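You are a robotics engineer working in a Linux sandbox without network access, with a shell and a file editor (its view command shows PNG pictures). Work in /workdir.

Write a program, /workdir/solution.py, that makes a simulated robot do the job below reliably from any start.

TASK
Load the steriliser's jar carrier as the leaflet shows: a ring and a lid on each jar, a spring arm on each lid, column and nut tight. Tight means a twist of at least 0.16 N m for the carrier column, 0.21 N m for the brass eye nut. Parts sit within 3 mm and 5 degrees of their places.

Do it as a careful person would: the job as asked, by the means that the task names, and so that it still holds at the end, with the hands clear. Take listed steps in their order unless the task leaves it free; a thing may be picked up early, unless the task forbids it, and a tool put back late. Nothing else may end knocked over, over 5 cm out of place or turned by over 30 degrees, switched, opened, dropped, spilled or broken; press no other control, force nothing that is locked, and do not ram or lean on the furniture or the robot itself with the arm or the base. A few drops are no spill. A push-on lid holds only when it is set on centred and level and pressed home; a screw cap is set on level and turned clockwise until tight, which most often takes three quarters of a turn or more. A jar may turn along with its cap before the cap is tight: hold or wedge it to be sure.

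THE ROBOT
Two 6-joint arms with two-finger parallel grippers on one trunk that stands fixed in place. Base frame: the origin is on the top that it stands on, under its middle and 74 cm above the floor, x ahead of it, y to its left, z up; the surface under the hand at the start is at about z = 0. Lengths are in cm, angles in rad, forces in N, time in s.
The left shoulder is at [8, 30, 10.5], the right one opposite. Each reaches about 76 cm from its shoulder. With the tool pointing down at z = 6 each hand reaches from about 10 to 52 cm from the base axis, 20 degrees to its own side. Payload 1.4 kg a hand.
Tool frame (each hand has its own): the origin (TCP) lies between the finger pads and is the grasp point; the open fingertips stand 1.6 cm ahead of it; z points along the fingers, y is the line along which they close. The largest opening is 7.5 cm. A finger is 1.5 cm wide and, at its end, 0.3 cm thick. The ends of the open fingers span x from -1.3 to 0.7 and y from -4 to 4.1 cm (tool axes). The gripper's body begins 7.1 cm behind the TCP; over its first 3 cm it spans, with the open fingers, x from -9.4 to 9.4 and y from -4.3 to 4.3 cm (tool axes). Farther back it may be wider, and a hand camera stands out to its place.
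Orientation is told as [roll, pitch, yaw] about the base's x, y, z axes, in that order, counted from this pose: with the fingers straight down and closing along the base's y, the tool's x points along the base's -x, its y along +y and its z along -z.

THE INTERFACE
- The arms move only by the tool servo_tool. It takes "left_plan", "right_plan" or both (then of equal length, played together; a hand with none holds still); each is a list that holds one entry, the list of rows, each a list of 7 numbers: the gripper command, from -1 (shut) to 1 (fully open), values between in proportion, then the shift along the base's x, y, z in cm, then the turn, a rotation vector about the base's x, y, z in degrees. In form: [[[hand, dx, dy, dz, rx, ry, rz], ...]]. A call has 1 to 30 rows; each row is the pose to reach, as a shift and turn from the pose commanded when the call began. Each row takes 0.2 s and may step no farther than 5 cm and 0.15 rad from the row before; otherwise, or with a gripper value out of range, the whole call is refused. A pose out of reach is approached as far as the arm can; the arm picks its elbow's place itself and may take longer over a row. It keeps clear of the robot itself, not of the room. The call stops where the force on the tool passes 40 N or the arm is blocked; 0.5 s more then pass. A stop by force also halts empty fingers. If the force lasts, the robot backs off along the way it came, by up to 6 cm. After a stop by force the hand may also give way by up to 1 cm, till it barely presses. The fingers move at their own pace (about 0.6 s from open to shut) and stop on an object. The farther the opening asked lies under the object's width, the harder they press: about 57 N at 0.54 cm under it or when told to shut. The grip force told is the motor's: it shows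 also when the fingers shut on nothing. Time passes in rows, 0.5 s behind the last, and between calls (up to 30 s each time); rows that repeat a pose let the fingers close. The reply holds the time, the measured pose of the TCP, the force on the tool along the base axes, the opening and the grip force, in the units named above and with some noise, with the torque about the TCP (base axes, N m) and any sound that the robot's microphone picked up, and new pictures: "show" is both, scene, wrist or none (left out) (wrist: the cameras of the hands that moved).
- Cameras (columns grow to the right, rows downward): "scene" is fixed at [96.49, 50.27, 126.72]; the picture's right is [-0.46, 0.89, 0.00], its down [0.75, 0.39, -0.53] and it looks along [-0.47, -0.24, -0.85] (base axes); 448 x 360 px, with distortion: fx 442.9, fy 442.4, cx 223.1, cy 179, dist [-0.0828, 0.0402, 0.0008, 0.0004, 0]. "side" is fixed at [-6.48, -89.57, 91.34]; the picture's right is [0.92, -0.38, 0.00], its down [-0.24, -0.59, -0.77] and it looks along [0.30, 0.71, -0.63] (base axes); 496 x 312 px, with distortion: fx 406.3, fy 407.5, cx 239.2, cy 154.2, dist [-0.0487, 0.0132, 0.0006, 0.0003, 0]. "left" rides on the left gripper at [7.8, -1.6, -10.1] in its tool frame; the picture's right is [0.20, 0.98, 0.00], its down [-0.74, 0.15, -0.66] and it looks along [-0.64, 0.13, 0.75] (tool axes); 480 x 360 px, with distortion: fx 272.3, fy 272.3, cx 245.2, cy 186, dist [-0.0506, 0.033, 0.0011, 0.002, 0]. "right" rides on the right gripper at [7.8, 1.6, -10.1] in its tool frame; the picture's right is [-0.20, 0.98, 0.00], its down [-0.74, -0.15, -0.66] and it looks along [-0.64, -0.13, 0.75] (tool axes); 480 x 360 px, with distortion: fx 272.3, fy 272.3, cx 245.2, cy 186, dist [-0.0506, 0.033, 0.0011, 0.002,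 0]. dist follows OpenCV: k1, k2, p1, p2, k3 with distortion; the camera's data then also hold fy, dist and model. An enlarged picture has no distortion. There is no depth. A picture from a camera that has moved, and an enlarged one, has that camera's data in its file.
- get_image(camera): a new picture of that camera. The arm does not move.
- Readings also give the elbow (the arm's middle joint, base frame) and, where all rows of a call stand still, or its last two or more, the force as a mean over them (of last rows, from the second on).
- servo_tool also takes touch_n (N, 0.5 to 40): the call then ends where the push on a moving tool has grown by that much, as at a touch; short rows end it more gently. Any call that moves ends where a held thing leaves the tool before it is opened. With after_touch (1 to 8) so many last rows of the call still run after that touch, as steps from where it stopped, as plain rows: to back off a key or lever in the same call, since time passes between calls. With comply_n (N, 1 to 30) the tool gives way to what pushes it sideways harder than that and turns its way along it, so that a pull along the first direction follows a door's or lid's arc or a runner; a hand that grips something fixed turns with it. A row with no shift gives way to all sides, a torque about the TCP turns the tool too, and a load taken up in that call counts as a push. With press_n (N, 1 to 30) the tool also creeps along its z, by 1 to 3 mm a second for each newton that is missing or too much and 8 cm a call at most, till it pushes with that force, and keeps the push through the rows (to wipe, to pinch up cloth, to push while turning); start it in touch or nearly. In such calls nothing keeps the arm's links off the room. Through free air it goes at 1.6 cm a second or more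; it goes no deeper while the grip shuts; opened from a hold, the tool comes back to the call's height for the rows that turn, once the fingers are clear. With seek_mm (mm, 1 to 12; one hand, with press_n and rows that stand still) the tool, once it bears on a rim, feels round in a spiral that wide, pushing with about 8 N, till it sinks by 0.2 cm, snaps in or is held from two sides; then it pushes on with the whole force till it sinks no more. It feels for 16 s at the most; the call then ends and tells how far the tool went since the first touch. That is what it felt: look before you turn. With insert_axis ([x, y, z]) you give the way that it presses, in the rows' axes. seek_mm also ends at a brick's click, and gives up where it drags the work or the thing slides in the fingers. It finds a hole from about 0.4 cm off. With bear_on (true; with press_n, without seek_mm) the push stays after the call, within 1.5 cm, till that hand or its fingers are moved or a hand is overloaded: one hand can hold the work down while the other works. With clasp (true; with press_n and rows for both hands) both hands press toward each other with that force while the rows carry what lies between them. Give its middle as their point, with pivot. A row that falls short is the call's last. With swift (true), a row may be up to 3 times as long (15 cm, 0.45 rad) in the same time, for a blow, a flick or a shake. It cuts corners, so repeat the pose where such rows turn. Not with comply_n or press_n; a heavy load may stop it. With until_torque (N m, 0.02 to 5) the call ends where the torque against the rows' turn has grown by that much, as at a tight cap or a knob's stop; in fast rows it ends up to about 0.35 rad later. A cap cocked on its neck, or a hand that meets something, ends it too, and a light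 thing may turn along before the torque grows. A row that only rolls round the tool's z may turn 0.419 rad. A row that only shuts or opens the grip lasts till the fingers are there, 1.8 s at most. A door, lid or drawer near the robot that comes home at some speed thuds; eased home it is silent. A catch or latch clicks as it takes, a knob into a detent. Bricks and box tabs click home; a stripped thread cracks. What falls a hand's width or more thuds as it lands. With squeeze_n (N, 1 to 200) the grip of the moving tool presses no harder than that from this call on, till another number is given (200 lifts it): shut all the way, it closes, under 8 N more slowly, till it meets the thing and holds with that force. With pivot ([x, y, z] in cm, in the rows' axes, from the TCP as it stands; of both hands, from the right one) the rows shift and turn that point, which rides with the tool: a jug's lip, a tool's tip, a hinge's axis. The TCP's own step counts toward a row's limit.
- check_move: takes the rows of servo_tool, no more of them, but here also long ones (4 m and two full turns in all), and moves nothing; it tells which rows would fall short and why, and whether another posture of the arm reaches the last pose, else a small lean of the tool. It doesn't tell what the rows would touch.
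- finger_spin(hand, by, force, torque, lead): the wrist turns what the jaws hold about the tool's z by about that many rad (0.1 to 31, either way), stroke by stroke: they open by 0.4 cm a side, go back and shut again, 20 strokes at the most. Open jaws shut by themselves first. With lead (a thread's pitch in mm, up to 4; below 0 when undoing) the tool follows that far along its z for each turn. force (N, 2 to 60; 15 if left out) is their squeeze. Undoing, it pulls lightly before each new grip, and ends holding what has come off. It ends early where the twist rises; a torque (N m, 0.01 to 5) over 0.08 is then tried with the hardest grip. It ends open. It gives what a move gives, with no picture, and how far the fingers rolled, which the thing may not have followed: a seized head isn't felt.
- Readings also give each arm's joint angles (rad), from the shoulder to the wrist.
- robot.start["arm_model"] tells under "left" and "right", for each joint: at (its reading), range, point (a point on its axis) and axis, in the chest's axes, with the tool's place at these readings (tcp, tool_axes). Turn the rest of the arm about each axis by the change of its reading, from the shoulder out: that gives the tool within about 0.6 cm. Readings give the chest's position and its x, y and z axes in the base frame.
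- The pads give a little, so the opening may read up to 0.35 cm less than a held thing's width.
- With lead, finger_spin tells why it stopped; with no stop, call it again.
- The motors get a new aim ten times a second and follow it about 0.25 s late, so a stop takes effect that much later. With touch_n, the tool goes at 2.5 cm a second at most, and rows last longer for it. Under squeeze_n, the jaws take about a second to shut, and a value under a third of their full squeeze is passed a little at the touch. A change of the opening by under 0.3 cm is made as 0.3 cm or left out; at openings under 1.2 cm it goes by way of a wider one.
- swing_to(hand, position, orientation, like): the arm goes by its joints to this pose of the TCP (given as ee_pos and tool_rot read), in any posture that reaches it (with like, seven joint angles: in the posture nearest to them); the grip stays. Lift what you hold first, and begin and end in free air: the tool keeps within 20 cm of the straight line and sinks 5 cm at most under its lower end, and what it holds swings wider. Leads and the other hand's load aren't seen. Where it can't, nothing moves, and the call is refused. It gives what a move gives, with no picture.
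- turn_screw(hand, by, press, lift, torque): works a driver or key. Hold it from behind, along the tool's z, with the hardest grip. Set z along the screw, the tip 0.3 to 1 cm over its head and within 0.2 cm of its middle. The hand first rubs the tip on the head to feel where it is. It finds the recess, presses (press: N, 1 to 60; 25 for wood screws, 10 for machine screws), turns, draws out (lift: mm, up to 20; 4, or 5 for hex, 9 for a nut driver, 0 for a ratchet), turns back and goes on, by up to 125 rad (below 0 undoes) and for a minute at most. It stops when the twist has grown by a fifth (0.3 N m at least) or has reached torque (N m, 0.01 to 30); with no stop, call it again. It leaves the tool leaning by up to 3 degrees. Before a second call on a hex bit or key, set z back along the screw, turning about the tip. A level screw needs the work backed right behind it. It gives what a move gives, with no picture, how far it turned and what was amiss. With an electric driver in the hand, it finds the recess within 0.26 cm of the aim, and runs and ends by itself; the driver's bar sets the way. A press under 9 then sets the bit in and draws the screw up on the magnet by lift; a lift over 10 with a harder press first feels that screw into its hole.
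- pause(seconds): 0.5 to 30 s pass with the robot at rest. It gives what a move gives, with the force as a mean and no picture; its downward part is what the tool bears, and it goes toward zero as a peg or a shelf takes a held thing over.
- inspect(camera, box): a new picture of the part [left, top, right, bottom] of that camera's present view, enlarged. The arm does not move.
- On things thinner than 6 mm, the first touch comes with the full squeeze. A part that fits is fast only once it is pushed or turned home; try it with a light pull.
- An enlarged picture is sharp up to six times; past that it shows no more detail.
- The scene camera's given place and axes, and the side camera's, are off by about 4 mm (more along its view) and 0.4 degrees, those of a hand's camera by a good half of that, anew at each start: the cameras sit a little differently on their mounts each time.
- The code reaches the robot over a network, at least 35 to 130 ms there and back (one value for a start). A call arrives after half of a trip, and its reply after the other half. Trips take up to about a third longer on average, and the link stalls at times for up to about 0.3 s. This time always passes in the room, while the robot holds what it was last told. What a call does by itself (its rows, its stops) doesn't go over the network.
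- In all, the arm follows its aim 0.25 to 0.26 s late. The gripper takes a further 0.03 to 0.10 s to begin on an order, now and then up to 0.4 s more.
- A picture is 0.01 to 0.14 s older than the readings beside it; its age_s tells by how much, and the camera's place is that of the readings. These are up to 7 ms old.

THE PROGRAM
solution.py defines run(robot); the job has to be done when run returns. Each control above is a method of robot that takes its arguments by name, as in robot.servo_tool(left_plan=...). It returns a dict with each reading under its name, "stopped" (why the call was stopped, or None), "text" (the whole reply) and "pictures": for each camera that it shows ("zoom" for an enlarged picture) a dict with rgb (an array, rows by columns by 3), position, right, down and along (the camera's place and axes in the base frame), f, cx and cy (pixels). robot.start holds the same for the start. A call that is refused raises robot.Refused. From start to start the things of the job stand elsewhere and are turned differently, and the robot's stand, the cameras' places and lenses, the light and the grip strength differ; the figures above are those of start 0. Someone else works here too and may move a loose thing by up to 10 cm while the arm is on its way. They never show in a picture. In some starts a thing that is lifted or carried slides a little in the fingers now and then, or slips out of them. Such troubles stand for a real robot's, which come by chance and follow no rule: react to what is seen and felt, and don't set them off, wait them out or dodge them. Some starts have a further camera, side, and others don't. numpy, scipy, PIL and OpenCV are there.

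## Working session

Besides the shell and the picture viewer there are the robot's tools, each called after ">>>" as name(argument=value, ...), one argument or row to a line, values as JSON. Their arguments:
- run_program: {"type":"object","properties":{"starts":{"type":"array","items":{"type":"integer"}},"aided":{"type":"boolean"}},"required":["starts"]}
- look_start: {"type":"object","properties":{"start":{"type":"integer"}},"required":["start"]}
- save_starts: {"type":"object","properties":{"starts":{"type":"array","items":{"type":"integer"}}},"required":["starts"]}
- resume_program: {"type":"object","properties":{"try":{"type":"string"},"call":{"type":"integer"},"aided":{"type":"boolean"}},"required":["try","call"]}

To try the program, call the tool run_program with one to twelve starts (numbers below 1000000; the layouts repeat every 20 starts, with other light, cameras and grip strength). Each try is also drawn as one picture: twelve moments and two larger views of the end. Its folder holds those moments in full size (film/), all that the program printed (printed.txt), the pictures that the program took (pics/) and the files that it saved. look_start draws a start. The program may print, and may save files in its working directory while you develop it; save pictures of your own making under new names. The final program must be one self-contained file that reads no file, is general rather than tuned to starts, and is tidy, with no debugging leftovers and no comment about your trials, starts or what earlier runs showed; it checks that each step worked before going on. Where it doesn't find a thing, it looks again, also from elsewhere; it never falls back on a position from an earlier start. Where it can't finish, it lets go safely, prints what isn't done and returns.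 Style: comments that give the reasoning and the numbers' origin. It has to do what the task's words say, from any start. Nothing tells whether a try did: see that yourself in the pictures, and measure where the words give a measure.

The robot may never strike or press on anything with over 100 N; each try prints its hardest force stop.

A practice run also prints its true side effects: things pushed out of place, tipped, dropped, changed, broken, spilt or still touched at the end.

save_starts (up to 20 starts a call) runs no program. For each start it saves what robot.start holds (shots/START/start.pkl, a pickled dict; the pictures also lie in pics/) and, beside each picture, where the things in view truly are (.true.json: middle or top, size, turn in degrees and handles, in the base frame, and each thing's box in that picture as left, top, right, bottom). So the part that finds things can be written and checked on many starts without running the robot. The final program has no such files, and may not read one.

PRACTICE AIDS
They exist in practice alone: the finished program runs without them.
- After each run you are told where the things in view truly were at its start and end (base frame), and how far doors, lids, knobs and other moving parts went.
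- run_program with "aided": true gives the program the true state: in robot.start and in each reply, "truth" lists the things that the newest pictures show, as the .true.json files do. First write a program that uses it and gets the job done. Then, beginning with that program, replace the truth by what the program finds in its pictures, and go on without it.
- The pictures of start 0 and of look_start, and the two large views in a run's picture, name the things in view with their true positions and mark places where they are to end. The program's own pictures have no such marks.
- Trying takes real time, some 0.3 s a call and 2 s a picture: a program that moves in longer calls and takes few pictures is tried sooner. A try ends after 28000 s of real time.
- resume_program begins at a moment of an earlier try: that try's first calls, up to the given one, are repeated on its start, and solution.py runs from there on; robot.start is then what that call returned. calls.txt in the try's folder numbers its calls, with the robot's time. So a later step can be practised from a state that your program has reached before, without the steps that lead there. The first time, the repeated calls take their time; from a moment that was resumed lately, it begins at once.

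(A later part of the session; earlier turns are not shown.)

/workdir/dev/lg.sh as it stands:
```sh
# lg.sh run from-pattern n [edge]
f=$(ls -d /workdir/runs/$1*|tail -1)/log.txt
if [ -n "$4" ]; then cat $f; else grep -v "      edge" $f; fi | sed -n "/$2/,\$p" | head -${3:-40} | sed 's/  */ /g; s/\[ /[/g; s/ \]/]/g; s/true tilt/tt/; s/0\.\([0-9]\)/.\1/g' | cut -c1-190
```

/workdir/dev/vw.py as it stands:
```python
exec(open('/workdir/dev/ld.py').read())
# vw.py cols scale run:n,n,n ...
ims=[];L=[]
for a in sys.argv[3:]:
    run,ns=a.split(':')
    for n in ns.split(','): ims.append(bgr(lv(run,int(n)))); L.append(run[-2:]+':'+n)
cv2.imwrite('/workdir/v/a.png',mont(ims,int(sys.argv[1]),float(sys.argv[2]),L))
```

```bash
cd /workdir; bash dev/lg.sh 035_start38 "FILL 15" 260 | grep -v "  *see\|edge" | cut -c1-175; echo; cat runs/035_start38/printed.txt
```

```text
#727 v194 FILL 15 eye nut t=1307.6
#727 v194 take left eye nut [42.16 -2.61 1.3] lean 45 tool z [.32 -.61 -.72]
#739 v196 shut w 2.67 gf 27.4 miss [.15 .03 .25] F [1.2 -.8 .6] [-.4 .7 -.5] dt 2.0
#741 v197 took True w 2.67 [.17 .07 .34]
#741 v197 set down eye nut
#742 v197 [servo_tool stopped: stopped in row 22 (left hand): the held thing left the tool; the commanded pose is now the measured one]
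#742 v197 [call 742 text: left joints allow a turn about the tool's z of: [1.571, -2.618] heard: thud stopped in row 22 (left hand): the held thing left the tool; the commande
#742 v197 !! set_down Lost the eye nut is not where it was
#742 v197 SEARCH eye nut [25.45 4.2 17.71]
#755 v203 confirm eye nut True .32 [28.52 11.35 2.1] moved .3 tilt .1 err [.13 -.03 -.1] tt 0
#755 v203 take left eye nut [28.52 11.35 2.1] lean 0 tool z [-0. 0. -1.]
#763 v205 shut w 2.73 gf 27.6 miss [.01 -.03 .1] F [-1. 1.1 -.4] [-.4 .6 .7] dt 2.0
#765 v206 took True w 2.73 [0. .01 .08]
#765 v206 put eye nut
#768 v207 plate True [-.04 -.13 0.] -.2deg .33
#769 v208 under [.01 .01 -.01] .53 
#780 v210 plate True [.04 .05 -0.] .1deg .32
#781 v211 under [0. -0. -0.] .52 
#789 v212 lowered True [-.05 .02 .43] [-.7 0. -.8]
#793 v213 plate True [.02 .01 -.03] -.0deg .41
#794 v214 check eye nut True off [.04 .02 .02] [1.52 .97 -0.]
#798 v215 plate True [-.03 .06 .06] .2deg .47
#801 v215 shut w 2.7 gf 16.2 miss [-.04 .04 .05] F [0. .2 -1.8] [-1.1 -.3 .8] dt 2.3
#810 v215 stroke 18 False [.05 .06 .01 .06 .06 .05 .05 .06 .07] [(-94.0, 1.0), (13.0, 9.1), (-137.0, 6.1), (-23.0, 12.3)]
#815 v216 plate True [-.03 -.03 .01] -.1deg .37
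#821 v216 shut w 2.73 gf 15.9 miss [-.02 .02 .06] F [.6 .3 -.8] [.6 -.6 .1] dt 2.2
#830 v216 stroke 18 False [.05 -.01 .07 .06 .03 .1 .07 .06 .05] [(-94.0, 1.0), (13.0, 9.1), (-137.0, 6.1), (159.0, 12.3)]
#835 v217 plate True [.04 .03 -.03] .0deg .37
#838 v217 shut w 2.75 gf 16.2 miss [-.04 -.06 -.01] F [.1 .4 -.9] [.5 1. .1] dt 2.5
#847 v217 stroke 18 False [.05 .01 .03 .05 .07 .09 .05 .08 .08] [(-94.0, 1.0), (13.0, 9.1), (-137.0, 6.1), (-9.0, 12.2)]
#852 v218 plate True [-.04 -.03 .03] .0deg .38
#855 v218 shut w 2.7 gf 17.3 miss [-.01 .02 .07] F [.5 .9 -1.] [-.3 .6 .3] dt 2.3
#864 v218 stroke 18 False [-.02 .08 .03 .06 .1 .03 .09 .05 .03] [(-94.0, 1.0), (13.0, 9.1), (-137.0, 6.1), (-173.0, 12.1)]
#869 v219 plate True [.01 .01 .03] -.0deg .37
#873 v219 shut w 2.75 gf 9.3 miss [-.01 .02 .04] F [-.5 -.3 -1.2] [-2. 1.2 0.] dt 2.4
#882 v219 stroke 18 False [.08 .06 .04 .06 .07 .05 .04 .06 .04] [(-94.0, 1.0), (13.0, 9.1), (-137.0, 6.1), (19.0, 12.1)]
#887 v220 plate True [-0. .03 -.03] -.0deg .36
#890 v220 shut w 2.75 gf 9.7 miss [-.03 -0. -.05] F [.7 -1. -.3] [-2.1 -1.6 -.4] dt 2.4
#899 v220 stroke 18 False [0. .04 .06 .04 .04 .04 .09 .02 .04] [(-94.0, 1.0), (13.0, 9.1), (-137.0, 6.1), (-144.0, 12.0)]
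#904 v221 plate True [.03 -0. -.01] .0deg .37
#907 v221 shut w 2.75 gf 9.0 miss [-.03 .02 .03] F [-1.8 1. -2.3] [-.4 .6 .3] dt 2.2
#916 v221 stroke 18 False [.07 .02 .09 .04 .08 .06 .08 .09 .09] [(-94.0, 1.0), (13.0, 9.1), (-137.0, 6.1), (67.0, 12.0)]
#921 v222 plate True [-.02 -.02 .02] -.0deg .33
#924 v222 shut w 2.75 gf 9.5 miss [-.01 -.01 .09] F [.8 1.1 -.2] [.4 -.6 1.5] dt 2.4
#927 v222 stroke 18 True [.06 .08 .19] [(-95.0, 1.0), (13.0, 9.1), (-137.0, 6.1), (29.0, 12.0)]
#931 v223 plate True [0. -0. -.04] .0deg .36
#934 v223 shut w 2.64 gf 45.2 miss [-.03 -.07 -.05] F [1. .5 -.1] [.4 .1 -.8] dt 1.6
#937 v224 plate True [-.11 .07 -.21] -.3deg .35
#940 v225 plate True [.04 -.01 .03] .0deg .36
#943 v226 plate True [.05 -.01 -.01] .0deg .34
#946 v227 plate True [.02 .03 0.] .0deg .35
#949 v228 plate True [.02 -0. 0.] -.1deg .34
#952 v229 plate True [.03 -.04 0.] -.1deg .34
#955 v230 plate True [.01 -.07 .01] .0deg .34
#958 v231 plate True [.03 .05 .02] -.1deg .34
#958 v231 tighten False [.04 .07 .09 .18 .17 .26 .11 .26] [1.2 .1 12.2] [(-95.0, 1.0), (13.0, 9.1), (-137.0, 6.1), (-22.0, 12.0)]
#962 v232 plate True [-.07 .06 .14] .5deg .37
#965 v232 shut w 2.7 gf 44.3 miss [.02 .03 .05] F [.4 -.2 -.1] [-.3 .1 -1.2] dt 1.8
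#968 v233 plate True [-.09 .02 -.18] -.3deg .31
#971 v234 plate True [-0. -.02 -.01] -.0deg .32
#974 v235 plate True [.09 -0. .01] -.1deg .34
#977 v236 plate True [.01 -.01 .01] -.0deg .36
#980 v237 plate True [.01 -.03 -.01] -.1deg .35
#983 v238 plate True [.02 0. -0.] .0deg .34
#986 v239 plate True [-.01 -.01 -.01] -.0deg .36
#989 v240 plate True [.01 0. -0.] .0deg .40
#989 v240 tighten False [.09 .04 .15 .32 .28 .36 .32 .34] [.7 -.7 13.4] [(-95.0, 1.0), (13.0, 9.1), (-137.0, 6.1), (-47.0, 12.0)]
#993 v241 plate True [-.06 -.01 .21] .4deg .37
#996 v241 shut w 2.7 gf 43.7 miss [-.01 .04 .06] F [.4 .5 -.3] [-.5 0. -.9] dt 1.8
#999 v242 plate True [-.09 .15 -.18] .0deg .32
#1002 v243 plate True [.02 -.14 -.03] -.3deg .35
#1005 v244 plate True [.04 0. .03] -.0deg .33
#1008 v245 plate True [-0. -.01 -.03] -.1deg .36
#1011 v246 plate True [.03 -.01 -0.] -.0deg .33
#1014 v247 plate True [.03 -.01 0.] .0deg .33
#1017 v248 plate True [.01 .03 -.01] .0deg .33
#1020 v249 plate True [.05 -.03 .01] .1deg .33
#1020 v249 tighten False [-.01 .2 .29 .35 .42 .36 .28 .18] [1.1 -1.4 15.1] [(-95.0, 1.0), (13.0, 9.1), (-137.0, 6.1), (-65.0, 12.0)]
#1024 v250 plate True [-.11 -.04 .22] .2deg .37
#1028 v250 shut w 2.64 gf 45.3 miss [.01 .02 .11] F [-.1 0. -.3] [-.8 -.4 .2] dt 1.6
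#1031 v251 plate True [-.09 .08 -.19] -.2deg .34
#1034 v252 plate True [.06 .02 -.03] -.0deg .32
#1037 v253 plate True [0. -.01 .02] .1deg .35
#1040 v254 plate True [.04 -.05 -.03] .1deg .34
#1043 v255 plate True [-0. 0. .01] .0deg .34
#1046 v256 plate True [0. .02 -.01] -.2deg .33
#1049 v257 plate True [.04 -.03 .02] .0deg .31
#1052 v258 plate True [0. -.01 .02] .2deg .30
#1052 v258 tighten False [.25 .29 .12 .09 -.03 .2 .28 -.02] [2.8 .6 15.2] [(-95.0, 1.0), (13.0, 9.1), (-137.0, 6.1), (-71.0, 12.0)]
#1056 v259 plate True [-.06 .05 .19] .3deg .36
#1058 v259 shut w 2.67 gf 45.0 miss [.03 .12 -.03] F [.4 -.4 0.] [1.2 .2 -.1] dt 1.6
#1061 v260 plate True [-.09 .06 -.2] -.3deg .34
#1064 v261 plate True [.03 -.03 -0.] -.2deg .32
#1067 v262 plate True [0. -.03 -0.] -.0deg .35
#1070 v263 plate True [.04 -.01 -0.] .1deg .34
#1073 v264 plate True [.02 .01 .01] -.1deg .34
#1076 v265 plate True [0. -.01 .01] .1deg .33
#1079 v266 plate True [.02 -.01 .01] -.1deg .32
#1082 v267 plate True [.04 -.01 -.05] .0deg .32
#1082 v267 tighten False [.06 .39 .31 .24 .19 .07 .18 .24] [1.8 -.8 13.6] [(-95.0, 1.0), (13.0, 9.1), (-137.0, 6.1), (-77.0, 12.0)]
#1086 v268 plate True [-.03 -.05 .2] .3deg .34
#1089 v268 shut w 2.7 gf 45.3 miss [-.02 0. -.02] F [-1.3 -.2 -1.2] [-2.4 1. .1] dt 1.7
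#1092 v269 plate True [-.05 .21 -.16] .0deg .32
#1095 v270 plate True [.02 -.1 -.04] -.3deg .35
#1098 v271 plate True [.02 -.01 .01] -.0deg .34
#1101 v272 plate True [.01 -.02 .01] -.0deg .35
#1104 v273 plate True [.05 .04 -.02] .1deg .34
#1107 v274 plate True [.02 -.01 .03] .0deg .33
#1110 v275 plate True [-0. -.02 0.] .0deg .34
#1113 v276 plate True [.02 -.01 .03] -.1deg .38
#1113 v276 tighten False [.05 .23 .32 .36 .2 .18 .1 .28] [2.5 -1. 13.] [(-95.0, 1.0), (13.0, 9.1), (-137.0, 6.1), (-82.0, 12.0)]
#1117 v277 plate True [-.1 -.02 .16] .4deg .38
#1120 v277 shut w 2.7 gf 43.6 miss [-0. -.05 -.01] F [.7 -.6 .1] [1. -.1 .5] dt 1.9
#1123 v278 plate True [-.08 .04 -.18] -.3deg .35
#1126 v279 plate True [.01 -0. .03] .1deg .34
#1129 v280 plate True [.04 -0. -.03] -.1deg .34
#1132 v281 plate True [.01 -.01 -.01] -.1deg .34
#1135 v282 plate True [.03 -.03 .03] -.0deg .35
#1138 v283 plate True [-0. -0. -.01] .1deg .32
#1141 v284 plate True [.03 -.02 -.02] .1deg .32
#1144 v285 plate True [.01 -.01 .02] -.1deg .34
#1144 v285 tighten False [.06 -.05 .21 .41 .31 .18 .04 .16] [2.3 -.3 14.] [(-95.0, 1.0), (13.0, 9.1), (-137.0, 6.1), (-86.0, 12.0)]
#1148 v286 plate True [-.07 .05 .18] .4deg .36
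#1151 v286 shut w 2.7 gf 45.9 miss [.01 -.02 .11] F [.4 .5 -1.7] [-.3 .5 .7] dt 1.8
#1154 v287 plate True [-.08 .02 -.16] -.4deg .34
#1157 v288 plate True [.05 .06 -.02] .1deg .34
#1160 v289 plate True [.02 -.07 -.01] -.1deg .34
#1163 v290 plate True [.02 .01 .03] -.1deg .34
#1165 v290 [servo_tool stopped: stopped in row 7 (left hand): the torque grew by the amount asked; the commanded pose is now the measured one]
#1166 v291 plate True [.04 -.11 .13] .2deg .35
#1169 v292 plate True [-.04 .09 -.16] -.3deg .35
#1172 v293 plate True [.03 .01 -.04] .0deg .33
#1175 v294 plate True [.05 -.02 .02] .0deg .33
#1175 v294 tighten False [.15 .07 .1 .36 .09 .39 .29 .24] [2.1 -.9 17.7] [(-95.0, 1.0), (13.0, 9.1), (-137.0, 6.1), (-92.0, 11.9)]
#1179 v295 plate True [-.06 -.05 .24] .4deg .37
#1182 v295 shut w 2.64 gf 45.2 miss [-.04 -.01 0.] F [.7 -.5 .1] [1.5 -.8 1.1] dt 1.6
#1185 v296 plate True [-.11 .11 -.21] -.4deg .35
#1188 v297 plate True [.03 -.02 -0.] -.0deg .33
#1191 v298 plate True [.01 -.04 -.04] .0deg .34
#1194 v299 plate True [.04 .01 .02] .1deg .34
#1197 v300 plate True [.02 -.03 -.04] -.2deg .33
#1200 v301 plate True [-.01 .01 .05] -.0deg .33
#1203 v302 plate True [.03 -.01 -.02] .0deg .33
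#1206 v303 plate True [.03 .02 -.01] .2deg .32
#1206 v303 tighten False [.28 .17 .13 0. .26 .41 .33 .02] [1.7 .2 15.6] [(-95.0, 1.0), (13.0, 9.1), (-137.0, 6.1), (-94.0, 11.9)]
#1210 v304 plate True [-.05 .02 .23] .3deg .36
#1216 v304 shut w 2.64 gf 45.3 miss [0. -0. -0.] F [-.4 -.7 -.1] [0. .7 -1.] dt 1.6
#1219 v305 plate True [-.09 .02 -.18] -.5deg .35
#1222 v306 plate True [.03 -0. -.02] -.1deg .36
#1225 v307 plate True [.04 -.02 -0.] .1deg .34
#1228 v308 plate True [.04 .04 -.03] .1deg .36
#1231 v309 plate True [.03 -.02 .01] -.0deg .36
#1233 v309 [servo_tool stopped: stopped in row 15 (left hand): the torque grew by the amount asked; the commanded pose is now the measured one]
#1234 v310 plate True [-.06 -.09 .18] .1deg .36
#1237 v311 plate True [.1 .05 -.2] -.3deg .34
#1240 v312 plate True [0. 0. -.01] .1deg .33
#1240 v312 tighten False [.41 .41 .28 .19 .18 .12 .34 .22] [3.2 -.1 16.2] [(-95.0, 1.0), (13.0, 9.1), (-137.0, 6.1), (-94.0, 11.9)]
#1244 v313 plate True [-.07 -.01 .25] .4deg .37
#1248 v313 shut w 2.64 gf 45.0 miss [-0. -.03 -.07] F [1.8 .8 .7] [3.1 .9 2.2] dt 1.6
#1251 v314 plate True [-.1 .06 -.2] -.4deg .35
#1254 v315 plate True [.02 -.01 -.02] -.0deg .34
#1257 v316 plate True [.03 -.04 0.] .1deg .33
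#1260 v317 plate True [.04 -.01 -.01] .1deg .34
#1263 v318 plate True [-0. 0. .02] -.1deg .34
#1266 v319 plate True [.03 -.01 -0.] .0deg .33
#1269 v320 plate True [.02 -.01 .01] .1deg .32
#1272 v321 plate True [.02 -.01 -.02] -.1deg .33
#1272 v321 tighten False [.31 .32 .17 .02 .31 .29 .03 .19] [4.3 -.6 17.2] [(-95.0, 1.0), (13.0, 9.1), (-137.0, 6.1), (-94.0, 11.9)]
#1276 v322 plate True [-.05 .05 .18] .3deg .35
#1279 v322 shut w 2.64 gf 45.0 miss [-.01 -.03 -.06] F [1.1 -.1 -.4] [.7 .2 -.9] dt 1.5
#1282 v323 plate True [-.04 .09 -.18] -.3deg .33
#1284 v323 [servo_tool stopped: stopped in row 5 (left hand): the torque grew by the amount asked; the commanded pose is now the measured one]
#1285 v324 plate True [.07 -.15 .17] .1deg .33
#1288 v325 plate True [-.09 .09 -.2] -.3deg .35
#1291 v326 plate True [.05 .05 -.01] .2deg .35
#1294 v327 plate True [.02 -.05 0.] .0deg .36
#1297 v328 plate True [0. -.01 0.] -.1deg .34
#1300 v329 plate True [.03 -.03 .01] -.1deg .33
#1303 v330 plate True [.02 -.02 0.] .0deg .34
#1303 v330 tighten False [.42 .16 .38 .25 .13 .21 .54 .42] [1.2 .6 16.] [(-95.0, 1.0), (13.0, 9.1), (-137.0, 6.1), (-94.0, 11.9)]
#1309 v331 plate True [-.03 -.04 .22] .4deg .41
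#1313 v331 shut w 2.7 gf 15.4 miss [-.02 .02 -.01] F [1.5 -.6 .5] [2. -.6 .2] dt 2.3
#1315 v331 stroke 18 True [.12 .2] [(-95.0, 1.0), (13.0, 9.1), (-137.0, 6.1), (-94.0, 11.9)]
#1319 v332 plate True [-.02 -0. -.01] .0deg .37
#1321 v332 shut w 2.64 gf 44.5 miss [-.03 -.01 .01] F [-.1 -.2 -.9] [1.1 -.5 .1] dt 2.0
#1324 v333 plate True [-.11 .1 -.17] -.4deg .35
#1327 v334 plate True [.01 -.02 -.02] .1deg .32
#1330 v335 plate True [.03 -.01 -.01] .0deg .36
#1333 v336 plate True [.02 -.02 .04] .1deg .33
#1336 v337 plate True [.02 -.02 -.04] -.2deg .34
#1339 v338 plate True [.03 -0. .02] .0deg .33
#1342 v339 plate True [.03 .01 .01] .2deg .32
#1345 v340 plate True [0. -.02 -.01] -.1deg .35
#1345 v340 tighten False [.4 .32 .15 -.05 .34 .33 .02 .21] [.6 2.9 12.7] [(-95.0, 1.0), (13.0, 9.1), (-137.0, 6.1), (-94.0, 11.9)]
#1349 v341 plate True [-.04 .03 .2] .3deg .36
#1353 v341 shut w 2.64 gf 44.9 miss [0. -.02 .02] F [.7 -.4 .3] [1.7 -.1 1.4] dt 1.8
#1356 v342 plate True [-.09 .12 -.18] -.3deg .35
#1359 v343 plate True [.01 -.02 .02] -.1deg .33
#1362 v344 plate True [.04 -.05 -.02] .1deg .34
#1365 v345 plate True [.03 .02 0.] .0deg .35
#1368 v346 plate True [.02 .04 -.01] -.0deg .34
#1370 v346 [servo_tool stopped: stopped in row 7 (left hand): the torque grew by the amount asked; the commanded pose is now the measured one]
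#1371 v347 plate True [-.01 -.15 .15] .1deg .35
#1373 v347 [servo_tool stopped: stopped in row 4 (left hand): the torque grew by the amount asked; the commanded pose is now the measured one]
#1374 v348 plate True [-0. -.02 -.01] .0deg .36
#1374 v348 tighten True [.36 .27 .23 .09 .35 .13 .08] [.4 0. 3.1] [(-95.0, 1.0), (13.0, 9.1), (-137.0, 6.1), (-94.0, 11.9)]

the jar is not where it was
the eye nut is not where it was
the eye nut did not come tight
The carrier is loaded.
```

```bash
cd /workdir; for s in 39 44; do echo == $s; bash dev/lg.sh 035_start$s "FILL 15" 260 | grep "stroke\|tighten\|stopped\|check\|lowered\|took\|take\|set down" | cut -c1-175; done; for s in 38 39 40 43 44; do echo == $s; bash dev/lg.sh 035_start$s "FILL 1 " 140 | sed '/FILL 2/,$d' | grep "stroke\|tighten\|stopped" | tail -5 | cut -c1-175; done
```

```text
== 39
#736 v204 take left eye nut [43.61 -18.26 2.33] lean 45 tool z [-.05 -.73 -.68]
#750 v207 took True w 2.69 [.02 .1 -.12]
#750 v207 set down eye nut
#760 v209 take left eye nut [42.49 18.46 2.36] lean 20 tool z [-.01 -.37 -.93]
#770 v212 took True w 2.71 [-.06 .07 .04]
#794 v218 lowered True [-.18 .03 .5] [.2 .3 3.2]
#799 v220 check eye nut True off [-.06 .01 .02] [.02 .36 0.]
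#813 v221 stroke 18 False [.06 .03 .01 .02 .03 .01 0. .05 .03] [(163.0, 1.0), (-152.0, 9.1), (-121.0, 6.1), (52.0, 12.3)]
#831 v222 stroke 18 False [.03 .03 .05 .05 .09 .04 .06 .02 .03] [(163.0, 1.0), (-152.0, 9.1), (-121.0, 6.1), (-117.0, 12.2)]
#848 v223 stroke 18 False [.06 .03 -.01 .04 .04 .02 .02 -.01 .01] [(163.0, 1.0), (-152.0, 9.1), (-121.0, 6.1), (78.0, 12.2)]
#864 v224 stroke 18 False [.05 -.03 -.01 .03 .06 0. .1 .03 .09] [(163.0, 1.0), (-152.0, 9.1), (-121.0, 6.1), (-87.0, 12.1)]
#884 v225 stroke 18 False [.08 .03 0. .06 0. .06 .07 .03 .04] [(163.0, 1.0), (-152.0, 9.1), (-121.0, 6.1), (106.0, 12.1)]
#900 v226 stroke 18 False [0. .05 .04 .01 .05 -.02 .07 .02 .01] [(163.0, 1.0), (-152.0, 9.1), (-121.0, 6.1), (-57.0, 12.0)]
#917 v227 stroke 18 False [.02 .03 .05 .04 .09 .04 .08 .06 .08] [(163.0, 1.0), (-152.0, 9.1), (-121.0, 6.1), (134.0, 12.0)]
#927 v228 stroke 18 True [.13 .22] [(163.0, 1.0), (-152.0, 9.1), (-121.0, 6.1), (106.0, 12.0)]
#957 v237 tighten False [.12 .17 .14 .17 .25 .24 .22 .25] [-.3 -.7 12.7] [(163.0, 1.0), (-152.0, 9.1), (-121.0, 6.1), (65.0, 12.0)]
#987 v246 tighten False [.27 .27 .26 .06 .26 .35 .27 .34] [.3 -.8 13.3] [(163.0, 1.0), (-153.0, 9.1), (-121.0, 6.1), (39.0, 12.0)]
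#1017 v255 tighten False [.13 .13 .33 .4 .34 .39 .48 .41] [1.8 1.6 14.5] [(163.0, 1.0), (-153.0, 9.1), (-121.0, 6.1), (14.0, 12.0)]
#1035 v259 [servo_tool stopped: stopped in row 9 (left hand): the torque grew by the amount asked; the commanded pose is now the measured one]
#1038 v260 [servo_tool stopped: stopped in row 13 (left hand): the torque grew by the amount asked; the commanded pose is now the measured one]
#1039 v261 tighten True [.25 .35 .46 .09 .09] [-.6 .3 1.1] [(163.0, 1.0), (-153.0, 9.1), (-121.0, 6.1), (4.0, 12.0)]
== 44
#850 v241 take right eye nut [4.94 -12.6 1.89] lean 55 tool z [-.32 .48 -.82]
#863 v244 took True w 2.72 [-.06 -.2 -.05]
#863 v244 set down eye nut
#872 v246 take left eye nut [3.35 1.01 2.79] lean 10 tool z [.11 .1 -.99]
#885 v249 took True w 2.72 [0. -.05 .23]
#897 v252 lowered True [-.02 .01 .32] [.1 -1.4 2.6]
#902 v254 check eye nut True off [-0. -.01 .09] [-.61 1.8 -0.]
#917 v255 stroke 18 False [.04 .04 .09 .01 .04 0. .05 .03 .1] [(-7.0, 1.0), (-52.0, 9.1), (55.0, 6.1), (-157.0, 12.3)]
#936 v256 stroke 18 False [.06 .09 -.01 .06 .03 .08 .05 .05 .08] [(-7.0, 1.0), (-52.0, 9.1), (55.0, 6.1), (35.0, 12.2)]
#953 v257 stroke 18 False [.08 .1 .07 .07 0. .03 .05 .08 .08] [(-7.0, 1.0), (-52.0, 9.1), (55.0, 6.1), (-136.0, 12.2)]
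#969 v258 stroke 18 False [.04 .01 .05 .07 .06 .02 .06 .04 .08] [(-7.0, 1.0), (-52.0, 9.1), (55.0, 6.1), (58.0, 12.1)]
#985 v259 stroke 18 False [.04 .02 .04 .07 .07 -.01 .02 .09 .07] [(-7.0, 1.0), (-52.0, 9.1), (55.0, 6.1), (-112.0, 12.1)]
#1001 v260 stroke 18 False [.07 .03 .02 .05 0. .05 .03 .05 .05] [(-7.0, 1.0), (-52.0, 9.1), (55.0, 6.1), (79.0, 12.0)]
#1019 v261 stroke 18 True [.03 .08 .02 .01 .05 .1 .09 .13 .18] [(-7.0, 1.0), (-52.0, 9.1), (55.0, 6.1), (-84.0, 12.0)]
#1051 v270 tighten False [.15 .12 .1 .17 .19 .12 .11 .2] [.2 -.4 13.7] [(-7.0, 1.0), (-52.0, 9.1), (55.0, 6.1), (-119.0, 12.0)]
#1082 v279 tighten False [.17 .19 .25 .25 .33 .33 .38 .32] [-1.6 -.8 13.1] [(-7.0, 1.0), (-53.0, 9.1), (55.0, 6.1), (-163.0, 12.0)]
#1112 v288 tighten False [.2 .25 .43 .42 .45 .34 .27 .14] [-.7 1.1 12.1] [(-7.0, 1.0), (-53.0, 9.1), (55.0, 6.1), (-179.0, 12.0)]
#1146 v297 tighten False [.26 .13 .2 .34 .36 .36 .3 .35] [.5 -1.1 13.8] [(-7.0, 1.0), (-53.0, 9.1), (55.0, 6.1), (168.0, 12.0)]
#1180 v306 tighten False [.23 .37 .38 .31 .28 .18 .18 .29] [-1.6 -2.4 1.4] [(-7.0, 1.0), (-53.0, 9.1), (55.0, 6.1), (161.0, 12.0)]
#1212 v315 tighten False [-.01 .19 .34 .35 .27 .17 .2 .32] [.7 -.6 13.5] [(-7.0, 1.0), (-53.0, 9.1), (55.0, 6.1), (155.0, 12.0)]
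#1236 v320 [servo_tool stopped: stopped in row 8 (left hand): the torque grew by the amount asked; the commanded pose is now the measured one]
#1246 v324 tighten False [.14 -.02 .21 .44 .07 .4 .22 .17] [-.7 .2 14.8] [(-7.0, 1.0), (-53.0, 9.1), (55.0, 6.1), (15.0, 12.0)]
#1267 v329 [servo_tool stopped: stopped in row 10 (left hand): the torque grew by the amount asked; the commanded pose is now the measured one]
#1270 v330 [servo_tool stopped: stopped in row 9 (left hand): the torque grew by the amount asked; the commanded pose is now the measured one]
#1271 v331 tighten True [.24 .11 .11 .35 .02 .12] [-.1 .1 2.3] [(-7.0, 1.0), (-53.0, 9.1), (55.0, 6.1), (146.0, 12.0)]
== 38
#275 v75 stroke 18 False [.02 .02 .08 .07 .05 .06 .06 .07 .02] [(-94.0, 1.0), (-16.0, 1.5), (-99.0, 6.1), (-154.0, 1.4)]
#284 v76 stroke 18 True [.16 .26] [(-94.0, 1.0), (-16.0, 1.5), (-136.0, 6.1), (-154.0, 1.4)]
#305 v81 [servo_tool stopped: stopped in row 10 (left hand): the torque grew by the amount asked; the commanded pose is now the measured one]
#308 v82 [servo_tool stopped: stopped in row 6 (left hand): the torque grew by the amount asked; the commanded pose is now the measured one]
#309 v83 tighten True [.05 -.07 -.18 .31 .06 .05] [1.1 0. 3.8] [(-94.0, 1.0), (-16.0, 1.5), (-137.0, 6.1), (-154.0, 1.4)]
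== 39
#297 v80 stroke 18 False [.09 .02 .09 .03 .09 .09 .05 .04 .07] [(165.0, 1.0), (-46.0, 2.5), (-78.0, 6.1), (175.0, 2.2)]
#309 v81 stroke 18 True [.11 0. .19] [(165.0, 1.0), (-46.0, 2.5), (-107.0, 6.1), (175.0, 2.2)]
#323 v84 [servo_tool stopped: stopped in row 8 (left hand): the torque grew by the amount asked; the commanded pose is now the measured one]
#326 v85 [servo_tool stopped: stopped in row 6 (left hand): the torque grew by the amount asked; the commanded pose is now the measured one]
#327 v86 tighten True [.23 .5 .1 .07] [-.2 0. 1.7] [(163.0, 1.0), (-46.0, 2.5), (-121.0, 6.1), (175.0, 2.2)]
== 40
#257 v74 stroke 18 False [.04 .03 0. .04 .06 .05 .03 .06 .07] [(77.0, 1.0), (-45.0, 2.5), (3.0, 6.2), (161.0, 2.2)]
#273 v75 stroke 18 True [.06 .07 .05 .1 .02 .03 .02 .13 .25] [(77.0, 1.0), (-45.0, 2.5), (-17.0, 6.1), (161.0, 2.2)]
#286 v77 [servo_tool stopped: stopped in row 12 (left hand): the torque grew by the amount asked; the commanded pose is now the measured one]
#289 v78 [servo_tool stopped: stopped in row 4 (left hand): the torque grew by the amount asked; the commanded pose is now the measured one]
#290 v79 tighten True [.27 .12 .11] [-1.1 1. .8] [(77.0, 1.0), (-45.0, 2.5), (-18.0, 6.1), (161.0, 2.2)]
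== 43
#287 v77 stroke 18 False [.05 .05 .06 0. .08 .08 .09 .01 .06] [(-9.0, 1.0), (159.0, 1.5), (15.0, 6.1), (-172.0, 2.2)]
#298 v78 stroke 18 True [.07 -.02 .28] [(-9.0, 1.0), (159.0, 1.5), (118.0, 6.1), (-172.0, 2.2)]
#309 v80 [servo_tool stopped: stopped in row 14 (left hand): the torque grew by the amount asked; the commanded pose is now the measured one]
#312 v81 [servo_tool stopped: stopped in row 4 (left hand): the torque grew by the amount asked; the commanded pose is now the measured one]
#313 v82 tighten True [.26 .08 .09] [-.1 .7 2.9] [(-9.0, 1.0), (159.0, 1.5), (106.0, 6.1), (-172.0, 2.2)]
== 44
#302 v80 stroke 18 False [.07 .03 .02 0. .07 .05 .08 .07 .06] [(-7.0, 1.0), (-16.0, 1.5), (109.0, 6.1), (52.0, 2.2)]
#313 v81 stroke 18 True [.08 .22] [(-7.0, 1.0), (-16.0, 1.5), (69.0, 6.1), (52.0, 2.2)]
#340 v88 [servo_tool stopped: stopped in row 12 (left hand): the torque grew by the amount asked; the commanded pose is now the measured one]
#343 v89 [servo_tool stopped: stopped in row 4 (left hand): the torque grew by the amount asked; the commanded pose is now the measured one]
#344 v90 tighten True [.21 .25 .27 .07 -.18 .01 .07 .1] [-.7 -.6 3.1] [(-7.0, 1.0), (-16.0, 1.5), (55.0, 6.1), (52.0, 2.2)]
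```

```bash
cd /workdir; for s in 39 44; do echo == $s; bash dev/lg.sh 035_start$s "FILL 14" 60 | sed '/FILL 15/,$d' | cut -c1-175; done;  bash dev/lg.sh 035_start44 "FILL 12" 12
```

```text
== 39
#682 v184 FILL 14 spring t=1212.2
#682 v184 take left spring [35.18 49.52 2.38] lean 10 tool z [-.05 .17 -.98]
#685 v185 see spring True .48 moved [.06 .15 .11] .7deg tilt .4 err [.03 .21 -.01] tt 0
#689 v186 see spring True .51 moved [-.04 .09 .02] .1deg tilt .5 err [-.01 .3 .01] tt 0
#694 v186 shut w 2.55 gf 26.7 miss [.06 .04 .35] F [-2.5 -1.5 -.9] [-1.7 -.4 -.2] dt 2.1
#696 v187 see spring held True .62 moved [.02 .02 -.04] .3deg tilt 1.1 err [-.01 .2 -.03] tt 0
#696 v187 took True w 2.55 [.08 -.03 .38]
#696 v187 put spring
#699 v188 plate False [0. 0. 0.] .0deg .17
#700 v189 !! observe_seat Lost the carrier base is not where it was
#700 v189 SEARCH carrier base [26.17 25.03 1.]
#702 v190 put spring
#705 v191 plate False [0. 0. 0.] .0deg .24
#706 v192 !! observe_seat Lost the carrier base is not where it was
#706 v192 SEARCH carrier base [26.21 24.85 .96]
#708 v193 put spring
#711 v194 plate False [0. 0. 0.] .0deg .21
#712 v195 !! observe_seat Lost the carrier base is not where it was
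#712 v195 SEARCH carrier base [26.16 24.8 .98]
#714 v196 put spring
#717 v197 plate False [0. 0. 0.] .0deg .23
#718 v198 !! observe_seat Lost the carrier base is not where it was
#718 v198 SEARCH carrier base [26.18 24.82 1.]
#720 v199 put spring
#723 v200 plate False [0. 0. 0.] .0deg .23
#724 v201 under [-.09 .15 -.03] .23 
#725 v202 see spring held True .59 moved [-.03 .08 .02] .4deg tilt .4 err [.16 -.09 -.08] tt 0
#731 v202 lowered True [.19 -0. .07] [-.3 -.2 -.7]
#735 v203 plate True [.11 .12 .03] .0deg .33
#736 v204 see spring True .60 moved [.14 -.06 -.11] .3deg tilt .3 err [.06 -.07 -.17] tt 0
#736 v204 check spring True off [.03 -.19 -.14] [-.19 .21 .37]
== 44
#789 v218 FILL 14 spring t=1464.1
#789 v218 take left spring [36.75 51.43 1.31] lean 10 tool z [.14 .09 -.99]
#792 v219 see spring True .62 moved [.2 .01 .15] .5deg tilt .1 err [.12 .08 -.05] tt 0
#795 v220 see spring True .62 moved [.04 -.02 .01] .4deg tilt .3 err [.16 .06 -.03] tt 0
#798 v220 shut w 2.72 gf 28.2 miss [.05 -0. -0.] F [-.4 -.6 -.7] [0. -1. -.1] dt 2.2
#800 v221 see spring held True .59 moved [.01 -.08 .02] .7deg tilt .2 err [.1 .11 -.01] tt 1
#800 v221 took True w 2.72 [.05 -.07 -.03]
#800 v221 put spring
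#803 v222 plate False [0. 0. 0.] .0deg .24
#804 v223 !! observe_seat Lost the carrier base is not where it was
#804 v223 SEARCH carrier base [31.35 32.76 .97]
#806 v224 put spring
#809 v225 plate False [0. 0. 0.] .0deg .14
#810 v226 !! observe_seat Lost the carrier base is not where it was
#810 v226 SEARCH carrier base [31.05 32.72 .7]
#812 v227 put spring
#815 v228 plate False [0. 0. 0.] .0deg .20
#816 v229 under [-.22 -.03 -.16] .31 
#817 v230 see spring held True .58 moved [.07 .03 .01] .2deg tilt .5 err [.06 .02 -.09] tt 1
#825 v231 plate False [0. 0. 0.] .0deg .23
#826 v232 !! observe_seat Lost the carrier base is not where it was
#826 v232 SEARCH carrier base [31.29 32.61 .95]
#828 v233 put spring
#831 v234 plate False [0. 0. 0.] .0deg .18
#832 v235 !! observe_seat Lost the carrier base is not where it was
#832 v235 SEARCH carrier base [31.23 32.81 1.]
#834 v236 put spring
#837 v237 plate False [0. 0. 0.] .0deg .18
#838 v238 under [-.23 .06 -.17] .27 
#839 v239 see spring held True .58 moved [.01 -.01 -.05] .1deg tilt .2 err [.06 .05 -.08] tt 1
#845 v239 lowered True [.33 -.03 .09] [.2 .8 -1.3]
#849 v240 plate True [.1 .13 0.] .2deg .41
#850 v241 see spring True .57 moved [.26 .03 .03] .1deg tilt .1 err [-.01 -.02 -.17] tt 0
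#850 v241 check spring True off [.15 -.12 .02] [-.09 .08 -.55]
#711 v195 FILL 12 lid t=1322.4
#711 v195 take left lid [31.37 -1.96 1.35] lean 20 tool z [.34 .01 -.94]
#714 v196 see lid False .03 moved [0. 0. 0.] .0deg tilt .4 err [1.56 -6.56 -.15] tt 0
#714 v196 !! take Lost the lid is not where it was
#714 v196 SEARCH lid [31.37 -1.96 1.35]
#730 v202 confirm lid True .39 [29.35 -4.41 1.46] moved .0 tilt 1.7 err [-.46 -0. -.04] tt 0
#730 v202 take left lid [29.35 -4.41 1.46] lean 10 tool z [.14 .04 -.99]
#736 v203 see lid True .39 moved [.36 -.07 .05] 2.1deg tilt .5 err [-.1 -.07 .01] tt 0
#738 v204 see lid True .37 moved [-.06 -.08 .02] .4deg tilt .8 err [-.15 -.15 .03] tt 0
#742 v204 shut w 5.32 gf 11.5 miss [-.01 -.04 .08] F [-1. 1.7 -1.] [-.6 1.5 1.4] dt 2.8
#744 v205 see lid held True .30 moved [.02 -.03 .02] .2deg tilt .8 err [-.06 -.14 .09] tt 1
#744 v205 took True w 5.32 [-.01 -.04 .06]
```

```bash
cd /workdir; python3 dev/vw.py 3 0.9 035_start39:188,189,201 035_start44:222,223,229 035_start38:190,191,196; cat src/f_fit.py
```

```text
# ---------------------------------------------------------------- fitting a part's edges to pictures

def showing(table, pose, view):
    """The samples of a shape that show in a view, their pixels, and the outward normals there."""
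    table = moved(table, pose)
    sight = view.pose[:3, 3] - table[:, :3]
    first, second = np.sum(table[:, 6:9] * sight, 1) > 0, np.sum(table[:, 9:12] * sight, 1) > 0
    index = np.nonzero((first != second) | (first & second & (table[:, 12] > 0)))[0]
    table, sight = table[index], sight[index]
    pixels = view.pixels(table[:, :3])
    across = cross(table[:, 3:6], sight)
    across *= np.where(np.sum(across * (table[:, 6:9] + table[:, 9:12]), 1) < 0, -1, 1)[:, None]
    normals = unit((across @ view.pose[:3, :3])[:, :2])
    free = view.sees(pixels) if len(index) else []
    return index[free], table[free, :3], pixels[free], normals[free]


def contrast(view, pixels, normals, blur, tint, tinted):
    """How well the picture has an edge across these places, from 0 to 1; 0.5 for a step of 12 %.

    The tinted ones must have more of the tint inside; for the others any change of colour counts."""
    if blur not in view.slopes:
        level = cv2.GaussianBlur(np.log(view.rgb.astype(np.float32) + 20), (0, 0), blur)
        view.slopes[blur] = [cv2.Sobel(level, cv2.CV_32F, *way, scale=blur / 3.2) for way in ((1, 0), (0, 1))]
    right, down = (view.sample(slope, pixels) for slope in view.slopes[blur])
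    across = right * normals[..., :1] + down * normals[..., 1:]
    along = down * normals[..., :1] - right * normals[..., 1:]
    # Shadows and gloss change the brightness but hardly the hue, which therefore counts double.
    change = lambda slope: norm(2 * slope - 1.4 * slope.mean(-1, keepdims=True))
    step = np.where(tinted, -across @ tint - 0.7 * np.abs(along @ tint), change(across) - 0.7 * change(along))
    step = np.maximum(step, 0) * view.sees(pixels)
    return step / (step + 0.12)


def fit_edges(kind, pose, views, doubt, reaches=(0.6, 0.4, 0.25, 0.15, 0.1, 0.06), anchor=None):
    """Pull a part's pose onto the edges in the views; gives the pose and how well they agree (0 to 1).

    doubt tells how far (cm, rad; the part's own axes, about its middle) it may be from the anchor pose."""
    middle = frame(Z * kind.height / 2)
    anchor = pose if anchor is None else anchor
    for reach in reaches:
        rows, misses, weights, agreement = [], [], [], []
        centred = pose @ middle
        # Details lie close to each other and would be mistaken from afar.
        table = kind.outline if reach > 0.2 and len(kind.outline) else np.r_[kind.outline, kind.details]
        for view in views:
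            index, points, pixels, normals = showing(table, pose, view)
            if len(points) < 8:
                continue
            scale = view.focal[0] / norm(centred[:3, 3] - view.pose[:3, 3])  # pixels per cm
            span = max(reach * scale, 2.5)
            offsets = np.linspace(-span, span, 21)
            places = pixels[:, None] + offsets[:, None] * normals[:, None]
            strength = contrast(view, places, normals[:, None], 1.2 if span < 12 else 2.0,
                                kind.tint, index[:, None] < len(kind.outline))
            peak = np.zeros_like(strength, bool)
            peak[:, 1:-1] = (strength[:, 1:-1] >= strength[:, :-2]) & (strength[:, 1:-1] > strength[:, 2:])
            rated = strength * peak * np.exp(-(offsets / span) ** 2)
            at = np.clip(rated.argmax(1), 1, 19)
            before, top, after = (strength[np.arange(len(at)), at + i] for i in (-1, 0, 1))
            found = offsets[at] + np.clip((after - before) / np.maximum(4 * top - 2 * before - 2 * after, 1e-6),
                                          -0.5, 0.5) * span / 10
            base = view.pixels(points)
            steps = [centred @ nudged(np.eye(4), step) @ inverse(centred) for step in 1e-4 * np.eye(6)]
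            rows.append(np.stack([np.sum((view.pixels(place(step, points)) - base) * normals, 1)
                                  for step in steps], 1) / 1e-4 / scale)
            misses.append(found / scale)
            weights.append((top * (rated.max(1) > 0)) ** 2)
            agreement.append(strength[:, 10])
        if not rows:
            return pose, 0.0
        rows, misses, weights = np.concatenate(rows), np.concatenate(misses), np.concatenate(weights)
        back = inverse(centred) @ anchor @ middle
        back, firmness = np.r_[back[:3, 3], rotvec(back)], 1 / np.square(doubt)
        step, noise = np.zeros(6), 0.02 + 0.4 * reach
        for tolerance in (reach, 0.6 * reach, 0.35 * reach, 0.25 * reach):
            trust = weights / (1 + ((misses - rows @ step) / tolerance) ** 2) ** 2 / noise ** 2
            step = np.linalg.solve((rows.T * trust) @ rows + np.diag(firmness),
                                   (rows.T * trust) @ misses + firmness * back)
        pose = nudged(centred, step) @ inverse(middle)
        # Nothing lies deeper in the table than the calibration's error at arm's length.
        pose = shifted(pose, Z * max(-0.3 - place(pose, table[:, :3])[:, 2].min(), 0))
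    return pose, float(np.mean(np.concatenate(agreement)))


def agreement(kind, pose, views, blur=1.2):
    """How well a part's edges, at this pose as it is, agree with the views (0 to 1)."""
    table, strengths = np.r_[kind.outline, kind.details], []
    for view in views:
        index, _, pixels, normals = showing(table, pose, view)
        if len(index) >= 8:
            strengths.append(contrast(view, pixels[:, None], normals[:, None], blur, kind.tint,
                                      index[:, None] < len(kind.outline)).ravel())
    return float(np.concatenate(strengths).mean()) if strengths else 0.0


def follow_plate(view, guess, reach):
    """The plate's pose from a calibrated view of what lies within this reach of a guess, however much is on it.

    The holes give it but for whole steps of their grid; its rim settles these."""
    guess = along(guess, Z, flat(guess[:3, 3]))
    pixels = find_holes(view, guess[:3, 3], Plate.radius + reach)
    if len(pixels) < 10:
        return None
    spots = place(inverse(guess), view.at_height(pixels, PLATE_TOP))[:, :2] @ [1, 1j] / PITCH
    angles = np.arange(-45, 45, 0.25) * DEG
    cells = np.exp(-1j * angles)[:, None] * spots
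    cells = np.stack([cells.real, cells.imag], -1)
    phases = np.exp(2j * np.pi * cells).sum(1)
    best = np.argmax(np.abs(phases).sum(1) - 3 * np.abs(angles))
    shift = np.angle(phases[best]) / (2 * np.pi)
    cells = cells[best] - shift
    on_grid = norm(cells - cells.round()) < 0.2
    if on_grid.sum() < 10:
        return None
    pixels, cells, found = pixels[on_grid], cells[on_grid].round(), []
    for middle in itertools.product(range(-10, 11), repeat=2):
        inside = np.abs(norm(cells - middle) * PITCH - 5.5) < 3.5
        if inside.sum() >= max(10, 0.75 * len(cells)):
            pose = guess @ frame(rotation=rot(Z * angles[best])) @ frame([*(shift + middle) * PITCH, 0])
            # Most likely it has stayed where it was.
            found.append((agreement(Plate, pose, [view], 2.0) - 0.05 * any(middle), pose, middle, inside))
    if not found:
        return None
    _, pose, middle, inside = max(found, key=lambda each: each[0])
    holes = np.c_[(cells - middle) * PITCH, np.full(len(cells), PLATE_TOP)]
    camera, misfit = fit_camera(view, holes[inside], pixels[inside], inverse(pose) @ view.pose, (0.3, 0.005))
    pose = view.pose @ inverse(camera)
    return pose if misfit < 3 and agreement(Plate, pose, [view]) > Plate.sure else None
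```

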